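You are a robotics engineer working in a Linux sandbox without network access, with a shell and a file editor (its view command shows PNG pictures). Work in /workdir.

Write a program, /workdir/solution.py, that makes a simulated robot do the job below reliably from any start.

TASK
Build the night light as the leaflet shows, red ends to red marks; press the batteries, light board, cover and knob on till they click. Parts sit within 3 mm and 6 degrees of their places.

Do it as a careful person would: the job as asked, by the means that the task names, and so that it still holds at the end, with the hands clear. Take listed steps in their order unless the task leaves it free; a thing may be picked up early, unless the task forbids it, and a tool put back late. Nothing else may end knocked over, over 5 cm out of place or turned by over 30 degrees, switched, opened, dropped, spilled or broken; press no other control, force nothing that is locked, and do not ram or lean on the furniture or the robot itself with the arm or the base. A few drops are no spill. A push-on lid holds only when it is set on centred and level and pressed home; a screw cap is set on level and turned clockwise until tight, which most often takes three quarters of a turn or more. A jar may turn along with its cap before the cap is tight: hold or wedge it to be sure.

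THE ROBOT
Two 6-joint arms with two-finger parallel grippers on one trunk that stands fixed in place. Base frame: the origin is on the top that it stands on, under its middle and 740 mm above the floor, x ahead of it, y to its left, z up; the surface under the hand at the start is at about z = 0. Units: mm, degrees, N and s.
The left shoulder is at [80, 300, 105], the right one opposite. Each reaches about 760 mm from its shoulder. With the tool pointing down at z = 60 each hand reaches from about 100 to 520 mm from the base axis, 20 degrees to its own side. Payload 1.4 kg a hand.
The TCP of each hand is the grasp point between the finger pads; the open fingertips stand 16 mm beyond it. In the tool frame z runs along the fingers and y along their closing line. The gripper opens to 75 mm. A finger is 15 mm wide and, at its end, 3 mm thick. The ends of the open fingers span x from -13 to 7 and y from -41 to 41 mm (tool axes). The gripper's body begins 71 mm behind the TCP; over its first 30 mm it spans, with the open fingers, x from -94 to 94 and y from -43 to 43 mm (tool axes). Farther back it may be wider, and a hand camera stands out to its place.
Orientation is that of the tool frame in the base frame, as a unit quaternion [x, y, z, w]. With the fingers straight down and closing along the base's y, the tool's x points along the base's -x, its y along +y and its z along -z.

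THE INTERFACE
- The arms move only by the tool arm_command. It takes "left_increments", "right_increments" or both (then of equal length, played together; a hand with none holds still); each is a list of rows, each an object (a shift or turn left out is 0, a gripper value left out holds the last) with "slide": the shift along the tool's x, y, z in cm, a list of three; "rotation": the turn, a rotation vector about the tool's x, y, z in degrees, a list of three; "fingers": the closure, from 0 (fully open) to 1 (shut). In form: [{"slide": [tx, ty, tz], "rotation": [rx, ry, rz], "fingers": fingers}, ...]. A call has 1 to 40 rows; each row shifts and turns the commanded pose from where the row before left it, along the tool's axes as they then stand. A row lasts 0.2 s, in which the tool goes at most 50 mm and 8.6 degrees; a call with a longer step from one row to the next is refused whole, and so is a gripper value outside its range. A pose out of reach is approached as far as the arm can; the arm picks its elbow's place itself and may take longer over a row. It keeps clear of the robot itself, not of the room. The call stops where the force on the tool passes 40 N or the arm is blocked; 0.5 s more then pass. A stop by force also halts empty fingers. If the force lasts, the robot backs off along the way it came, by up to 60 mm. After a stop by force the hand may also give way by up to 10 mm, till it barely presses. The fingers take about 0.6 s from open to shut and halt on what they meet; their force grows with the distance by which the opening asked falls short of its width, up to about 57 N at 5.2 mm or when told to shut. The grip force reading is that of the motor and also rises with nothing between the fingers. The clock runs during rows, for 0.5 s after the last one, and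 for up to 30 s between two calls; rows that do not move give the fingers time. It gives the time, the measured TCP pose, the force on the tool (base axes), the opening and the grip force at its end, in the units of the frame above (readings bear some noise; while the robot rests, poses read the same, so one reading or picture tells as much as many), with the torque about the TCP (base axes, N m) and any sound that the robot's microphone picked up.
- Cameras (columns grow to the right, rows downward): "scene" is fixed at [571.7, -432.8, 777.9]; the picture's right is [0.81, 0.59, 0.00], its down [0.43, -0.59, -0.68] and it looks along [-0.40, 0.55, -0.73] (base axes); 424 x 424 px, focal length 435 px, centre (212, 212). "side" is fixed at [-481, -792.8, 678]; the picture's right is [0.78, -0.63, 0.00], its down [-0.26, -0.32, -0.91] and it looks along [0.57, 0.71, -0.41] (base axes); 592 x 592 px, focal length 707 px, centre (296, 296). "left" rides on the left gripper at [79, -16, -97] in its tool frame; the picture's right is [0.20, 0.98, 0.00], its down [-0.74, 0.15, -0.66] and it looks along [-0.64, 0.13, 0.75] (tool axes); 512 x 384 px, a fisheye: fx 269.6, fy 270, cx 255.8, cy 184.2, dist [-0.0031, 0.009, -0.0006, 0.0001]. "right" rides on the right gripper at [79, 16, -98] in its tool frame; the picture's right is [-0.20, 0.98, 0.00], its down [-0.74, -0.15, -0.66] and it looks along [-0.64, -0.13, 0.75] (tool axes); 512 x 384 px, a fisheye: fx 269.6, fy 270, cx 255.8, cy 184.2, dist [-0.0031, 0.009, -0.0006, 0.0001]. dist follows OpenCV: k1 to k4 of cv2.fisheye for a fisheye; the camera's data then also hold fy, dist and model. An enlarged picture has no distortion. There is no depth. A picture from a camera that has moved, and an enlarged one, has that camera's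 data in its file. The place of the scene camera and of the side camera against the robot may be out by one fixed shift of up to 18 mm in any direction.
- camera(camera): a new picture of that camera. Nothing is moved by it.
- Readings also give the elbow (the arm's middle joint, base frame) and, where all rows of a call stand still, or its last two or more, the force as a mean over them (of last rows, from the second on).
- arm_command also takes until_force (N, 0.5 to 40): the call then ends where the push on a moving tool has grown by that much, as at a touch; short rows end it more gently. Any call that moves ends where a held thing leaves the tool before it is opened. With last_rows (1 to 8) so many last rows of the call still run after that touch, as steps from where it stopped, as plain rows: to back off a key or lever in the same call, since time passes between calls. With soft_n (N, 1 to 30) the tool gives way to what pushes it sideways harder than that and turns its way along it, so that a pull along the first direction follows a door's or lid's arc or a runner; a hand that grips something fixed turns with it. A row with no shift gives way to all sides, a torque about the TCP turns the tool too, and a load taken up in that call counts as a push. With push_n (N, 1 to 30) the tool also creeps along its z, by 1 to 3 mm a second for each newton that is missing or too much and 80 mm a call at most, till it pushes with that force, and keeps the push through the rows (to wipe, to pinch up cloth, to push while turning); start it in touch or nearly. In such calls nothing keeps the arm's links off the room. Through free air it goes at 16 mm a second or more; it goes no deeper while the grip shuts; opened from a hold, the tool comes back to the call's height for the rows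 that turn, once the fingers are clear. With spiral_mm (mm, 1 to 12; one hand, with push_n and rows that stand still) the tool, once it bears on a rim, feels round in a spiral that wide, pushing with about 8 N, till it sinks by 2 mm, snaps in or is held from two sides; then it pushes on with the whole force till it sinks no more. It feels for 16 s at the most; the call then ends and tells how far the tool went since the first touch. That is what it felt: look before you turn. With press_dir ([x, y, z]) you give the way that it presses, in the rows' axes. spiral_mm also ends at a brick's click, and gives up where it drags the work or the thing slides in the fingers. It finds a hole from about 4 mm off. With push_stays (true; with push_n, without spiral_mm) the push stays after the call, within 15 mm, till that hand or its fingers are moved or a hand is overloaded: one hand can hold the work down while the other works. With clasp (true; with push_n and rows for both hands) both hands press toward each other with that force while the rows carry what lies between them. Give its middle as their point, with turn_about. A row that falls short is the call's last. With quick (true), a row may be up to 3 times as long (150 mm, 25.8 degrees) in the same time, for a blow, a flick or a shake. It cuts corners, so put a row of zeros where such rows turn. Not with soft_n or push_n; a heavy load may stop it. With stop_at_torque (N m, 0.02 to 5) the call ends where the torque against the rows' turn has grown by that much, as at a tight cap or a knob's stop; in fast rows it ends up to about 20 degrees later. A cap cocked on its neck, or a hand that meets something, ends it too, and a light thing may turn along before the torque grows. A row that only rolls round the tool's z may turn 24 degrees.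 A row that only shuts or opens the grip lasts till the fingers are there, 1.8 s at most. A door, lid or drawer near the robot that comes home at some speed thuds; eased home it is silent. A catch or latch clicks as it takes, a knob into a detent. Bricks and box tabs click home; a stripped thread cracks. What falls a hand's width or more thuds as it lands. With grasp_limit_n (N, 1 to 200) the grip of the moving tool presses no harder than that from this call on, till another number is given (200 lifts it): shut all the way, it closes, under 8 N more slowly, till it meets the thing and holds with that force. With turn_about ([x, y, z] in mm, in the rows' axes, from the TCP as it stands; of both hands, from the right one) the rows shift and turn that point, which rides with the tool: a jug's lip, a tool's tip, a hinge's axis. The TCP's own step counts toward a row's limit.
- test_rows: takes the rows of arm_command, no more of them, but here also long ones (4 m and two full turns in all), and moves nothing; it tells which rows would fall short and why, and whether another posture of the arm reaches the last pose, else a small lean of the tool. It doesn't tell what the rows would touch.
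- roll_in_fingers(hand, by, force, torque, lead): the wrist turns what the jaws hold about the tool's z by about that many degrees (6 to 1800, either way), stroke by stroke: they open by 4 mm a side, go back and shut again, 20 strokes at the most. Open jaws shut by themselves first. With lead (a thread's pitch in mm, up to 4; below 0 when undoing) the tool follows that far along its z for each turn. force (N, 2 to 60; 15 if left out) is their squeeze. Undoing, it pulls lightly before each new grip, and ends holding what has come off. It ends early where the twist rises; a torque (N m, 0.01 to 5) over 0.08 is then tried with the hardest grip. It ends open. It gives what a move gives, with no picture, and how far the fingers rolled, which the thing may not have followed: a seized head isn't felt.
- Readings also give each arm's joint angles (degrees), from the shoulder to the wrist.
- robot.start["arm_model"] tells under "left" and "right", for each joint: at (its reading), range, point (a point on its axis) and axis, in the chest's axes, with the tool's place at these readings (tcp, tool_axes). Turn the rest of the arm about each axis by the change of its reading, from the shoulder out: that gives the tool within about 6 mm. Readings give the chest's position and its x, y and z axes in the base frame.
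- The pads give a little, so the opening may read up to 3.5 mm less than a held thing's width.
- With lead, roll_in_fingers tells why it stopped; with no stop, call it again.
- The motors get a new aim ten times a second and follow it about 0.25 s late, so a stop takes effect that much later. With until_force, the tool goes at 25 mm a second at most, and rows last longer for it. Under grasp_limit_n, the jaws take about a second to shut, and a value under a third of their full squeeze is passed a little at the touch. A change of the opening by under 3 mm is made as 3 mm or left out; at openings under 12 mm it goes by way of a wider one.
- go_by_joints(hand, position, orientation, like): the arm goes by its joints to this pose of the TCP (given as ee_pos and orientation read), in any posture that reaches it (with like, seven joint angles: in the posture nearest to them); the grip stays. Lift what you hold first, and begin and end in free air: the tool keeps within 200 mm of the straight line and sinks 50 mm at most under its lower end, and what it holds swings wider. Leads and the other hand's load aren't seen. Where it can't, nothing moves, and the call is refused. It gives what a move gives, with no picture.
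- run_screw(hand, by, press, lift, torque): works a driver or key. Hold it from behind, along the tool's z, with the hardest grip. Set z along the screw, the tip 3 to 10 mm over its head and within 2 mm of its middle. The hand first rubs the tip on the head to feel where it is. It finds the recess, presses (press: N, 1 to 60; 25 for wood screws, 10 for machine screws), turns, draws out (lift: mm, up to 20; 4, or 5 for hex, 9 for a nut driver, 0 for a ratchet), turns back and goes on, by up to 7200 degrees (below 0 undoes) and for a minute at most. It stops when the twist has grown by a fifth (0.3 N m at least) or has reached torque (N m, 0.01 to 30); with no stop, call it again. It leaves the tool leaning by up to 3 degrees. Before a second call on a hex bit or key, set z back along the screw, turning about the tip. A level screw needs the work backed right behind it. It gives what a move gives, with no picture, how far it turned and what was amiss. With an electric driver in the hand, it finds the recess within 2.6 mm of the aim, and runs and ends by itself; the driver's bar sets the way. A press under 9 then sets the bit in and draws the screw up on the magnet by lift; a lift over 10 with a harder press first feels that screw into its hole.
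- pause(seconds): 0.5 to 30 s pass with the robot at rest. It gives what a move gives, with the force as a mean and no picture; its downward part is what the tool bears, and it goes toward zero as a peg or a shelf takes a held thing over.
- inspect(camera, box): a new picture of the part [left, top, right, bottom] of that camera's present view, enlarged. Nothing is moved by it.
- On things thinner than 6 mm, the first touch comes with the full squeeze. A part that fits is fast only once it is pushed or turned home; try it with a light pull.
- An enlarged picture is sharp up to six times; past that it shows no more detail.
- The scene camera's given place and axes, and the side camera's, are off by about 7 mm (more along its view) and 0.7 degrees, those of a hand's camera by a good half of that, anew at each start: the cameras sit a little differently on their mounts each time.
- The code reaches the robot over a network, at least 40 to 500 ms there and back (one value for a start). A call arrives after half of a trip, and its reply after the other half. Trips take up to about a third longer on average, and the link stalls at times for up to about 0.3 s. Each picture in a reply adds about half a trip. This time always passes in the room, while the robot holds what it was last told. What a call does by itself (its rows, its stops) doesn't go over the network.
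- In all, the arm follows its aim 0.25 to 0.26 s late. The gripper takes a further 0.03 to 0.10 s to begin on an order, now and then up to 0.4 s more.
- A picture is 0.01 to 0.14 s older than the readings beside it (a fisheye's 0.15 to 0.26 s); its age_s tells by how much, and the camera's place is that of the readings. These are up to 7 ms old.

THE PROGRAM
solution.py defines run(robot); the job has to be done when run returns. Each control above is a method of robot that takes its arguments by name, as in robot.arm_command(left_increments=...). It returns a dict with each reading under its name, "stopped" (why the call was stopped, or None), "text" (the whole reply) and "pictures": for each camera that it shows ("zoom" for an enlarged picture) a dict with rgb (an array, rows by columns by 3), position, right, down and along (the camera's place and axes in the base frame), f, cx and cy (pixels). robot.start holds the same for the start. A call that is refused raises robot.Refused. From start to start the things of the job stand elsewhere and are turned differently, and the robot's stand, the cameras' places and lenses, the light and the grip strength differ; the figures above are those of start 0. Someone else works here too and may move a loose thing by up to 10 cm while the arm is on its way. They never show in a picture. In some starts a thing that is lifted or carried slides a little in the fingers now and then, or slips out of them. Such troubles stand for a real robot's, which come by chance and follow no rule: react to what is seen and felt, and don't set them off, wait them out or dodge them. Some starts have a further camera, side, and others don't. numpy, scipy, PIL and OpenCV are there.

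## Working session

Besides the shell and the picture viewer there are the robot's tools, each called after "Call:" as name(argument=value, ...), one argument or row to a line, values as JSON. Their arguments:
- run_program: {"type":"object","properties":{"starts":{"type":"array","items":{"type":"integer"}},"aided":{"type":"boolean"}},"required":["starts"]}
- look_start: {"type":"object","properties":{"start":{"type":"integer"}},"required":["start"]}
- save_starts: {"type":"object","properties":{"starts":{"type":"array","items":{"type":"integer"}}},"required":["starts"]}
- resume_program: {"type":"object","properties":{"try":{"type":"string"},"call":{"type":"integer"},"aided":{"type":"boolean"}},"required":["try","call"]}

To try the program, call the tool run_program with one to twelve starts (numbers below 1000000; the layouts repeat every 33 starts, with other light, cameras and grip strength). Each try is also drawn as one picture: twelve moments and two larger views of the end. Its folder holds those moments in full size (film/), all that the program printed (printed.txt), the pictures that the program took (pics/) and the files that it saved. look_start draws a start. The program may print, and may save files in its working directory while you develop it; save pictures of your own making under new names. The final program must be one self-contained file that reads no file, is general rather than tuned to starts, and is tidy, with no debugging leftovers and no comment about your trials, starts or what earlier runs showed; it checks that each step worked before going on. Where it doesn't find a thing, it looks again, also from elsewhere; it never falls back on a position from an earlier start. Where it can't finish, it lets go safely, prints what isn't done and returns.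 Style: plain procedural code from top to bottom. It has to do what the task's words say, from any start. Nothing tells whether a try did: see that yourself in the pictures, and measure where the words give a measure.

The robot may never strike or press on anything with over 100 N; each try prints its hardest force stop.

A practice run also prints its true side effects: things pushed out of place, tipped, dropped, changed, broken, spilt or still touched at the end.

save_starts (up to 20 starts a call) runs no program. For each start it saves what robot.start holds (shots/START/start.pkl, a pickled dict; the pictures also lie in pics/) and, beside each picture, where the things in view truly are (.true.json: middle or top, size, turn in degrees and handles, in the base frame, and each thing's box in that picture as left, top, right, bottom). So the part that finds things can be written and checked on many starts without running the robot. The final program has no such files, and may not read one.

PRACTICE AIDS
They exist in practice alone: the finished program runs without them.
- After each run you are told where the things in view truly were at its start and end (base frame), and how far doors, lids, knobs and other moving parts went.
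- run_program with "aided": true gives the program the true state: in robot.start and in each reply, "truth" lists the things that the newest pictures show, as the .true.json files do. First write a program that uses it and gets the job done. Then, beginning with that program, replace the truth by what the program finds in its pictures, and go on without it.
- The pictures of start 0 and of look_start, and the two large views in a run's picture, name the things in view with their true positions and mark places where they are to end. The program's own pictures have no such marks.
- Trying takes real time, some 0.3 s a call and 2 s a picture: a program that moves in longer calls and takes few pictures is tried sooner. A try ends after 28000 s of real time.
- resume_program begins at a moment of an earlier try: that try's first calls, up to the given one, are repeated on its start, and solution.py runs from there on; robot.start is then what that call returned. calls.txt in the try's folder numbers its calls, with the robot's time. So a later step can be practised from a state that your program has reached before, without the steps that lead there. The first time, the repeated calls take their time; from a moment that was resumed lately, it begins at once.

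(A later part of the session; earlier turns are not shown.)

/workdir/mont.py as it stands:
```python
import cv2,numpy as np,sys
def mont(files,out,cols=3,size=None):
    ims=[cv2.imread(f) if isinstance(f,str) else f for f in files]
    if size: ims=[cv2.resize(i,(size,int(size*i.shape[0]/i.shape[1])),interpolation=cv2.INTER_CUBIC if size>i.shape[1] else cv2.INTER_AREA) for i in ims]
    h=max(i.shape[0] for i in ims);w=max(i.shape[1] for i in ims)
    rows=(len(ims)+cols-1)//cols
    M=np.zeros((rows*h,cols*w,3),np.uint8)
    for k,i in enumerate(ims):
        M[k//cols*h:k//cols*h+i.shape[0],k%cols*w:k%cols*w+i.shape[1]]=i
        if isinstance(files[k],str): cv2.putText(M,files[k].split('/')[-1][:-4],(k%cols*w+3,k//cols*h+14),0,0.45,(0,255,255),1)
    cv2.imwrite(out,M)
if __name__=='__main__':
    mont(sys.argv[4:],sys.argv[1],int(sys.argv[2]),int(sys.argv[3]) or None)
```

Call:
run_program(
  starts=[7],
  aided=true,
)

```text
start 7: the program ran to its end; ended at 250 s after 159 calls; force stops 0; side effects: none; picture: runs/009_start7/film.png
truly, at the start (base frame, mm): lamp base middle [277.0, 158.0, 27.0], turned 91.0 degrees; wave panel middle [257.0, -100.0, 31.0], turned -73.0 degrees; hill panel middle [301.0, -87.0, 43.0], turned -73.0 degrees; mountain panel middle [345.0, -73.0, 56.0], turned -73.0 degrees; sun panel middle [388.0, -61.0, 70.0], turned -73.0 degrees; battery middle [367.0, 505.0, 7.0], turned 147.0 degrees; battery middle [166.0, 608.0, 7.0], turned -7.0 degrees; light board middle [433.0, 541.0, 8.0], turned 102.0 degrees; slotted cover middle [199.0, 392.0, 22.0], turned -101.0 degrees; dimmer knob middle [401.0, 341.0, 9.0], turned 17.0 degrees; battery rest middle [260.0, 530.0, 7.0], turned 0.0 degrees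; panel rack middle [323.0, -80.0, 10.0], turned -73.0 degrees
truly, at the end (base frame, mm): lamp base middle [277.0, 158.0, 27.0], turned 91.0 degrees; wave panel middle [257.0, -100.0, 31.0], turned -73.0 degrees; hill panel middle [301.0, -87.0, 43.0], turned -73.0 degrees; mountain panel middle [345.0, -73.0, 56.0], turned -73.0 degrees; sun panel middle [388.0, -61.0, 70.0], turned -73.0 degrees; battery middle [306.0, 118.0, 32.0], turned 91.0 degrees; battery middle [304.0, 198.0, 28.0], turned 91.0 degrees; light board middle [258.0, 157.0, 25.0], turned 91.0 degrees; slotted cover middle [199.0, 392.0, 22.0], turned -101.0 degrees; dimmer knob middle [401.0, 341.0, 9.0], turned 17.0 degrees; panel rack middle [323.0, -80.0, 10.0], turned -73.0 degrees; leaflet middle [612.0, 238.0, 133.0], turned -95.0 degrees; battery rest middle [260.0, 530.0, 7.0], turned 0.0 degrees
s] closed tool [432.9 541.6  21.3] aim-read [-0.1  0.4  0.7 -0.1  0.1 -0.1] F [ 0.2  0.2 -0.9] open 35.0 []
[126 203s] lifted tool [433.5 542.2  47.1] aim-read [-0.4 -0.  -3.7 -0.4  0.2 -0.1] F [-0.4  0.5 -1.3] open 35.0 []
[127 203s]   #33 held board share 0.74 n 203 odd -1 moved [-0.   0.7  0.6 -0.4 -0.2  0.1]
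[127 203s] [('light board', [434.0, 542.0, 33.0], 102.0, 0, [26.0, 41.0])] mine [433.1 542.1  26.5]
[130 217s]   #34 held board share 0.77 n 213 odd -1 moved [ 0.   0.  -0.   0.1  0.1 -0.1]
[131 217s]   #35 observe base share 0.90 n 279 odd 3 moved [ 0.8 -0.2 -0.8  0.3  0.   0.2]
[131 217s] miss [-2.4  2.5  4.7 -0.2 -0.  -0.7]
[133 220s]   #36 observe base share 0.88 n 282 odd 2 moved [-0.5 -0.5  0.1  0.1  0.   0.1]
[133 220s] miss [-1.7  1.7  2.6  0.2  0.2 -0.3]
[135 222s]   #37 observe base share 0.89 n 286 odd 1 moved [ 0.   0.  -0.2  0.2  0.1  0.1]
[135 222s] miss [-1.9  1.7  2.6  0.2  0.2 -0.3]
[142 230s] z 14 part [-0.7 -1.  14.4  0.  -0.   0.1] F [ 2.2 -2.1  1. ] None []
[143 231s] z 12 part [-1.1 -0.8 13.1 -0.1  0.1  0. ] F [-0.2  0.5 -0.3] None []
[144 233s] z 10 part [-1.6 -1.3 11.  -0.1  0.1  0. ] F [ 0.2 -0.3  1.4] None []
[145 234s] z 8 part [-1.5 -0.6  8.6 -0.1  0.1 -0.1] F [0.9 0.2 0.6] None []
[146 235s] z 6 part [-1.3 -0.7  7.3 -0.1  0.1  0. ] F [-0.1  0.4  2. ] None []
[147 236s] z 4 part [-0.5  0.   4.6  0.  -0.   0. ] F [-0.7  1.4  0. ] None []
[148 237s] z 2 part [-0.6 -0.2  3.1  0.1 -0.1  0. ] F [-0.1 -0.7  1.2] None []
[149 238s] z 0 part [-0.7 -0.1  3.   0.1 -0.1  0. ] F [ 1.3 -0.8  3.3] None []
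[150 240s] z -2 part [-0.7  0.   2.7  0.1 -0.1  0. ] F [ 1.1 -0.8  5.2] None []
[151 241s] z -4 part [-0.5  0.2  2.3  0.1 -0.1  0. ] F [ 0.7 -1.4  7.4] None []
[152 242s] z -6 part [-0.3  0.2  2.   0.1 -0.1  0. ] F [ 1.3 -1.8  9. ] None []
[153 243s] z -8 part [-0.4  0.1  1.9  0.1 -0.1  0. ] F [ 0.6 -1.1  8.6] None []
[154 244s] z -10 part [-0.2  0.2  1.5 -0.1  0.1  0. ] F [ 0.2 -0.4  9.4] None []
[155 245s] z -12 part [-1.   0.8  1.2 -0.2  0.2 -0. ] F [ 0.1  0.2 11.9] None []
[156 245s]   #38 held board share 0.87 n 239 odd -1 moved [-1.2 -0.3 -1.3 -0.5 -0.1  0.2]
[156 245s] [('light board', [258.0, 158.0, 24.0], 92.0, 1, [16.0, 33.0])] [('lamp base', [277.0, 158.0, 27.0], 91.0, 0, [0.0, 53.0])]
[159 249s]   #39 observe base share 0.85 n 257 odd 4 moved [ 0.6  0.5  0.7  0.3 -0.  -0.1]
[159 249s] [('light board', [258.0, 157.0, 25.0], 91.0, 0, [17.0, 32.0])] [('lamp base', [277.0, 158.0, 27.0], 91.0, 0, [0.0, 53.0])]
calls 159 cpu 6
```

```bash
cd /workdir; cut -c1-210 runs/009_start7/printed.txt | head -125
```

```text
[4 7s]   #1 mount hand share 1.00 n 128 odd -1 moved [ 3.3  3.2  1.6 -0.   0.3  0.1]
[6 9s]   #2 mount hand share 1.00 n 160 odd -1 moved [-0.  -0.   0.1 -0.   0.1 -0. ]
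[8 12s]   #3 mount hand share 1.00 n 81 odd -1 moved [-0.2  0.1  0.2 -0.   0.  -0. ]
[8 12s] mount True [-3.7  2.2  0.1 -0.4 -0.1 -0.1]
[12 19s]   #4 mount hand share 1.00 n 125 odd -1 moved [-2.6 -1.4  6.4 -0.3  0.1  0.1]
[14 21s]   #5 mount hand share 0.99 n 160 odd -1 moved [-0.   0.   0.1 -0.   0.1 -0. ]
[16 24s]   #6 mount hand share 1.00 n 82 odd -1 moved [-0.2 -0.1  0.2  0.   0.   0. ]
[16 24s] mount True [ 1.2  1.6 -7.1 -0.2 -0.1 -0.3]
[18 29s]   #7 observe base share 0.83 n 189 odd 1 moved [-15.3  -3.9   8.6  -2.3   2.1   1.9]
[20 38s]   #8 observe cover share 1.00 n 202 odd 3 moved [-14.7 -12.3  -3.2  -1.3   1.6  -0.1]
[22 42s]   #9 observe board share 1.00 n 253 odd 4 moved [ 1.4 -0.5 -1.2  0.4 -1.3  0.3]
[24 46s]   #10 observe base share 0.93 n 441 odd 2 moved [-1.3 -1.   1.7  0.1  0.4 -0.2]
[24 46s] ===== first battery left 132.0
[26 54s]   #11 observe first battery share 0.94 n 118 odd 10 moved [ 3.7 -0.8 -1.6  0.1 -1.4  0.6]
[26 54s] miss [ 2.3  3.5  3.6 -0.1  1.  -0.3]
[28 55s]   #12 observe first battery share 0.91 n 138 odd 4 moved [ 0.7  0.1  0.1 -0.  -0.7  0.1]
[28 55s] miss [ 0.8  2.   0.3 -0.1  0.4  0. ]
[29 58s] down tool [366.9 505.6  20.6] aim-read [ 0.9 -0.1  3.   0.1  0.6  0. ] F [ 0.7 -0.5  0.7] open 34.0 []
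[32 62s] at grip miss [-0.2 -0.3  0.2 -0.2 -0.   0. ]
[33 64s] closed tool [366.2 506.3  18.1] aim-read [-0.1 -0.3  0.4 -0.   0.1  0. ] F [-0.9 -1.5  1.1] open 12.9 []
[34 66s] lifted tool [366.8 506.7  49.1] aim-read [ 0.2 -0.5 -6.9 -0.6 -0.3 -0. ] F [ 1.2 -0.5 -0.5] open 12.9 []
[35 66s]   #13 held first battery share 0.90 n 77 odd -1 moved [ 0.3 -0.3  0.6 -2.2 -0.5  0.5]
[35 66s] [('battery', [369.0, 506.0, 37.0], 147.0, 0, [30.0, 45.0]), ('battery', [166.0, 608.0, 7.0], -7.0, 0, [0.0, 14.0])] mine [366.6 506.8  38.7]
[37 74s]   #14 held first battery share 0.87 n 74 odd -1 moved [ 0.3  0.   0.5 -0.1 -0.1 -0.2]
[38 74s]   #15 observe base share 0.82 n 351 odd 8 moved [ 2.4  3.   2.5 -0.3 -0.2  0.1]
[38 74s] miss [-0.7 -6.  -6.4 -0.  -0.5 -0. ]
[40 77s]   #16 observe base share 0.85 n 386 odd 5 moved [ 0.4 -0.9  0.5 -0.3  0.2  0.2]
[40 77s] miss [-0.9 -3.3 -5.9 -0.3 -0.3  0.3]
[42 78s]   #17 observe base share 0.84 n 382 odd 1 moved [ 0.4 -0.1  0.4 -0.1 -0.1 -0. ]
[42 78s] miss [-1.1 -2.6 -6.7 -0.5 -0.6  0.2]
[49 88s] z 14 part [-1.1 -0.2 15.1 -0.2  0.2 -0.2] F [ 3.6 -2.4  0.8] None []
[50 89s] z 12 part [-0.3  0.1 13.9 -0.   0.1 -0. ] F [-0.2 -0.5 -1.6] None []
[51 91s] z 10 part [-1.1 -0.9 13.1 -0.2  0.4 -0. ] F [-0.3 -0.1 -0.3] None []
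[52 92s] z 8 part [-1.3 -1.2 12.1 -0.4  0.4 -0. ] F [-0.7  0.8 -0.2] None []
[53 93s] z 6 part [-1.   0.   9.8 -0.1  0.3 -0.2] F [-3.4  2.3 -1. ] None []
[54 94s] z 4 part [-0.9 -0.8  8.5 -0.3  0.3 -0. ] F [-0.3  0.   0.7] None []
[55 96s] z 2 part [-1.  -0.8  7.5 -0.2  0.4 -0. ] F [ 0.2 -0.4  2.1] None []
[56 97s] z 0 part [-0.9 -0.8  6.9 -0.4  0.4  0.1] F [-0.3  0.4  3.3] None []
[57 98s] z -2 part [-1.  -0.7  6.5 -0.4  0.4 -0. ] F [0.8 0.2 3. ] None []
[58 100s] z -4 part [-0.8 -0.9  5.7 -0.4  0.4  0.1] F [ 0.1 -2.1  7.1] None []
[59 101s] z -6 part [-0.8 -1.   5.1 -0.4  0.4  0.1] F [ 0.8 -0.8  6.4] None []
[60 102s] z -8 part [-1.3 -0.7  5.  -0.4  0.4 -0. ] F [ 0.9 -1.1  7.7] None []
[61 104s] z -10 part [-1.1 -0.5  4.4 -0.4  0.6  0.2] F [ 1.3 -0.4  7.2] None []
[62 105s] z -12 part [-0.9 -0.7  4.1 -0.4  0.6  0.2] F [ 0.4 -1.2 11.1] None []
[63 105s]   #18 held first battery share 0.72 n 53 odd -1 moved [ 0.7  0.1  0.8  1.2 -0.7  0. ]
[63 105s] [('battery', [306.0, 118.0, 31.0], 91.0, 2, [23.0, 39.0]), ('battery', [166.0, 608.0, 7.0], -7.0, 0, [0.0, 14.0])] [('lamp base', [277.0, 157.0, 27.0], 91.0, 0, [0.0, 53.0])]
[66 109s]   #19 observe base share 0.82 n 374 odd 3 moved [ 0.9 -0.1  0.4 -0.1 -0.1  0.1]
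[66 109s] [('battery', [306.0, 118.0, 31.0], 91.0, 1, [24.0, 39.0]), ('battery', [166.0, 608.0, 7.0], -7.0, 0, [0.0, 14.0])] [('lamp base', [277.0, 157.0, 27.0], 91.0, 0, [0.0, 53.0])]
[66 109s] ===== second battery left 132.0
[68 118s]   #20 observe second battery share 0.91 n 116 odd 3 moved [-2.   1.3 -2.  -0.2 -0.1  0.1]
[68 118s] miss [ 5.8 -0.9 -6.3  1.1 -0.2 -0.5]
[70 119s]   #21 observe second battery share 0.90 n 137 odd 4 moved [ 1.  -0.2 -0.4 -0.1 -0.1 -0. ]
[70 119s] miss [ 3.  -0.2 -8.1  0.8 -0.2 -0.3]
[72 121s]   #22 observe second battery share 0.93 n 142 odd 1 moved [-0.4  0.2  0.2  0.   0.1  0.1]
[72 121s] miss [ 2.8 -0.1 -8.4  0.8 -0.2 -0.2]
[74 125s] down tool [167.  608.9  17.4] aim-read [ 2.2  0.  -0.2  0.8 -0.1 -0.1] F [1.2 0.7 7.5] open 34.0 []
[78 129s] at grip miss [ 1.2 -0.7 -0.2  0.   0.2 -0.2]
[79 131s] closed tool [166.4 612.2  17.4] aim-read [ 1.  -3.3 -0.4  0.6  0.4  0.1] F [ 1.9 -1.9  5.5] open 12.9 []
[80 133s] lifted tool [163.6 608.   41.4] aim-read [ -1.5   1.9 -14.6  -1.4  -0.3   0.1] F [-0.2 -0.5 -2.1] open 12.9 []
[81 133s]   #23 held second battery share 0.97 n 86 odd -1 moved [-1.7  3.4  0.2  1.8  0.8  0.3]
[81 133s] [('battery', [306.0, 118.0, 31.0], 91.0, 1, [24.0, 39.0]), ('battery', [162.0, 608.0, 31.0], -7.0, 17, [22.0, 40.0])] mine [160.8 608.1  31.3]
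[84 144s]   #24 held second battery share 0.99 n 87 odd -1 moved [-0.4  0.   0.6 -2.9  1.   0.4]
[85 144s]   #25 observe base share 0.88 n 391 odd 5 moved [-1.2 -0.8  1.4 -0.3  0.4 -0. ]
[85 144s] miss [ 3.1 -0.6 -7.2 -2.4 -1.5  0.8]
[87 147s]   #26 observe base share 0.88 n 376 odd 2 moved [ 0.6 -0.5  0.2 -0.2  0.1  0.1]
[87 147s] miss [ 2.5 -0.9 -6.7  0.5 -0.8  0.5]
[89 149s]   #27 observe base share 0.85 n 312 odd 3 moved [ 0.2 -0.7  0.6 -0.3  0.1  0.2]
[89 149s] miss [ 2.3 -0.1 -6.8  0.5 -0.8  0.4]
[95 157s] z 14 part [-0.4 -0.8 15.6 -0.   0.2  0.1] F [ 0.7  0.2 -0.2] None []
[96 158s] z 12 part [-0.4 -0.9 14.5 -0.   0.2  0.1] F [0.8 0.8 0.8] None []
[97 160s] z 10 part [-0.3 -0.9 13.8 -0.1  0.1  0.1] F [0.3 0.1 0.7] None []
[98 161s] z 8 part [-0.4 -1.  12.  -0.1  0.1  0.1] F [0.4 0.6 0.2] None []
[99 162s] z 6 part [-0.4 -1.4 10.1 -0.1  0.1  0.1] F [-0.2  0.9  0.1] None []
[100 164s] z 4 part [-0.6 -1.7  8.4 -0.1  0.2  0.1] F [ 0.5 -0.2  1. ] None []
[101 165s] z 2 part [-0.7 -0.7  6.2  0.   0.2  0.1] F [ 0.8 -0.1  1.4] None []
[102 166s] z 0 part [-0.6 -0.6  5.8  0.   0.2  0.1] F [0.4 0.1 3.3] None []
[103 168s] z -2 part [-0.8 -0.2  5.6  0.   0.2  0.1] F [-0.6  0.7  3. ] None []
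[104 169s] z -4 part [-0.8 -0.2  4.4  0.   0.2  0.1] F [-0.2  1.6  5.9] None []
[105 170s] z -6 part [ 0.  -0.4  3.7 -0.   0.2  0.1] F [-0.2 -0.5  9.3] None []
[106 172s] z -8 part [-0.6  0.1  1.3 -0.1  0.4 -0.1] F [-0.6  0.5  5.2] None []
[107 173s] z -10 part [-0.5  0.1  0.2 -0.2  0.3 -0.1] F [-0.1  0.6  7.2] None ['heard: snap']
[108 174s] z -12 part [-0.5 -0.   0.1 -0.2  0.3 -0.1] F [-0.5  2.3  9.4] None []
[109 174s]   #28 held second battery share 0.92 n 48 odd -1 moved [-0.5 -0.1  0.5 -2.5  1.2  0.1]
[109 174s] [('battery', [306.0, 118.0, 32.0], 91.0, 1, [24.0, 39.0]), ('battery', [304.0, 198.0, 28.0], 91.0, 13, [18.0, 37.0])] [('lamp base', [277.0, 158.0, 27.0], 91.0, 0, [0.0, 53.0])]
[112 179s]   #29 observe base share 0.89 n 326 odd 1 moved [ 0.1  0.4  0.  -0.1 -0.  -0. ]
[112 179s] [('battery', [306.0, 118.0, 32.0], 91.0, 1, [24.0, 39.0]), ('battery', [304.0, 198.0, 28.0], 91.0, 13, [18.0, 37.0])] [('lamp base', [277.0, 158.0, 27.0], 91.0, 0, [0.0, 53.0])]
[112 179s] ===== board left 115.51218795776367
[114 187s]   #30 observe board share 0.84 n 281 odd 22 moved [ 3.2  1.2  3.6  0.5 -0.7  0.3]
[114 187s] miss [ 4.5 -2.4 -8.4  0.2 -0.1 -0. ]
[116 189s]   #31 observe board share 0.81 n 279 odd 4 moved [ 0.1  0.7  0.3  0.6 -0.3 -0. ]
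[116 189s] miss [ 1.2 -2.  -7.6  0.4 -0.1 -0.1]
[118 191s]   #32 observe board share 0.81 n 284 odd 5 moved [ 0.4  0.   1.1  0.4 -0.2 -0. ]
[118 191s] miss [ 0.6 -2.2 -7.2  0.4 -0.2 -0.1]
[120 194s] down tool [436.2 541.5  16.9] aim-read [ 1.1 -2.5 -3.8  0.5 -0.5 -0.2] F [3.5 2.4 0.6] open 55.8 []
[124 199s] at grip miss [-0.2  0.2  0.  -0.1  0.1 -0.2]
[125 200s] closed tool [432.9 541.6  21.3] aim-read [-0.1  0.4  0.7 -0.1  0.1 -0.1] F [ 0.2  0.2 -0.9] open 35.0 []
[126 203s] lifted tool [433.5 542.2  47.1] aim-read [-0.4 -0.  -3.7 -0.4  0.2 -0.1] F [-0.4  0.5 -1.3] open 35.0 []
[127 203s]   #33 held board share 0.74 n 203 odd -1 moved [-0.   0.7  0.6 -0.4 -0.2  0.1]
[127 203s] [('light board', [434.0, 542.0, 33.0], 102.0, 0, [26.0, 41.0])] mine [433.1 542.1  26.5]
[130 217s]   #34 held board share 0.77 n 213 odd -1 moved [ 0.   0.  -0.   0.1  0.1 -0.1]
[131 217s]   #35 observe base share 0.90 n 279 odd 3 moved [ 0.8 -0.2 -0.8  0.3  0.   0.2]
[131 217s] miss [-2.4  2.5  4.7 -0.2 -0.  -0.7]
[133 220s]   #36 observe base share 0.88 n 282 odd 2 moved [-0.5 -0.5  0.1  0.1  0.   0.1]
[133 220s] miss [-1.7  1.7  2.6  0.2  0.2 -0.3]
[135 222s]   #37 observe base share 0.89 n 286 odd 1 moved [ 0.   0.  -0.2  0.2  0.1  0.1]
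[135 222s] miss [-1.9  1.7  2.6  0.2  0.2 -0.3]
[142 230s] z 14 part [-0.7 -1.  14.4  0.  -0.   0.1] F [ 2.2 -2.1  1. ] None []
[143 231s] z 12 part [-1.1 -0.8 13.1 -0.1  0.1  0. ] F [-0.2  0.5 -0.3] None []
[144 233s] z 10 part [-1.6 -1.3 11.  -0.1  0.1  0. ] F [ 0.2 -0.3  1.4] None []
[145 234s] z 8 part [-1.5 -0.6  8.6 -0.1  0.1 -0.1] F [0.9 0.2 0.6] None []
[146 235s] z 6 part [-1.3 -0.7  7.3 -0.1  0.1  0. ] F [-0.1  0.4  2. ] None []
[147 236s] z 4 part [-0.5  0.   4.6  0.  -0.   0. ] F [-0.7  1.4  0. ] None []
[148 237s] z 2 part [-0.6 -0.2  3.1  0.1 -0.1  0. ] F [-0.1 -0.7  1.2] None []
[149 238s] z 0 part [-0.7 -0.1  3.   0.1 -0.1  0. ] F [ 1.3 -0.8  3.3] None []
[150 240s] z -2 part [-0.7  0.   2.7  0.1 -0.1  0. ] F [ 1.1 -0.8  5.2] None []
[151 241s] z -4 part [-0.5  0.2  2.3  0.1 -0.1  0. ] F [ 0.7 -1.4  7.4] None []
[152 242s] z -6 part [-0.3  0.2  2.   0.1 -0.1  0. ] F [ 1.3 -1.8  9. ] None []
[153 243s] z -8 part [-0.4  0.1  1.9  0.1 -0.1  0. ] F [ 0.6 -1.1  8.6] None []
[154 244s] z -10 part [-0.2  0.2  1.5 -0.1  0.1  0. ] F [ 0.2 -0.4  9.4] None []
[155 245s] z -12 part [-1.   0.8  1.2 -0.2  0.2 -0. ] F [ 0.1  0.2 11.9] None []
[156 245s]   #38 held board share 0.87 n 239 odd -1 moved [-1.2 -0.3 -1.3 -0.5 -0.1  0.2]
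[156 245s] [('light board', [258.0, 158.0, 24.0], 92.0, 1, [16.0, 33.0])] [('lamp base', [277.0, 158.0, 27.0], 91.0, 0, [0.0, 53.0])]
[159 249s]   #39 observe base share 0.85 n 257 odd 4 moved [ 0.6  0.5  0.7  0.3 -0.  -0.1]
[159 249s] [('light board', [258.0, 157.0, 25.0], 91.0, 0, [17.0, 32.0])] [('lamp base', [277.0, 158.0, 27.0], 91.0, 0, [0.0, 53.0])]
calls 159 cpu 6
```

```bash
cd /workdir; rm -f v/*.png; python3 mont.py v/a.png 3 512 runs/009_start7/t0{15,18,19,28,29,39}.jpg
```

```text
(no output)
```

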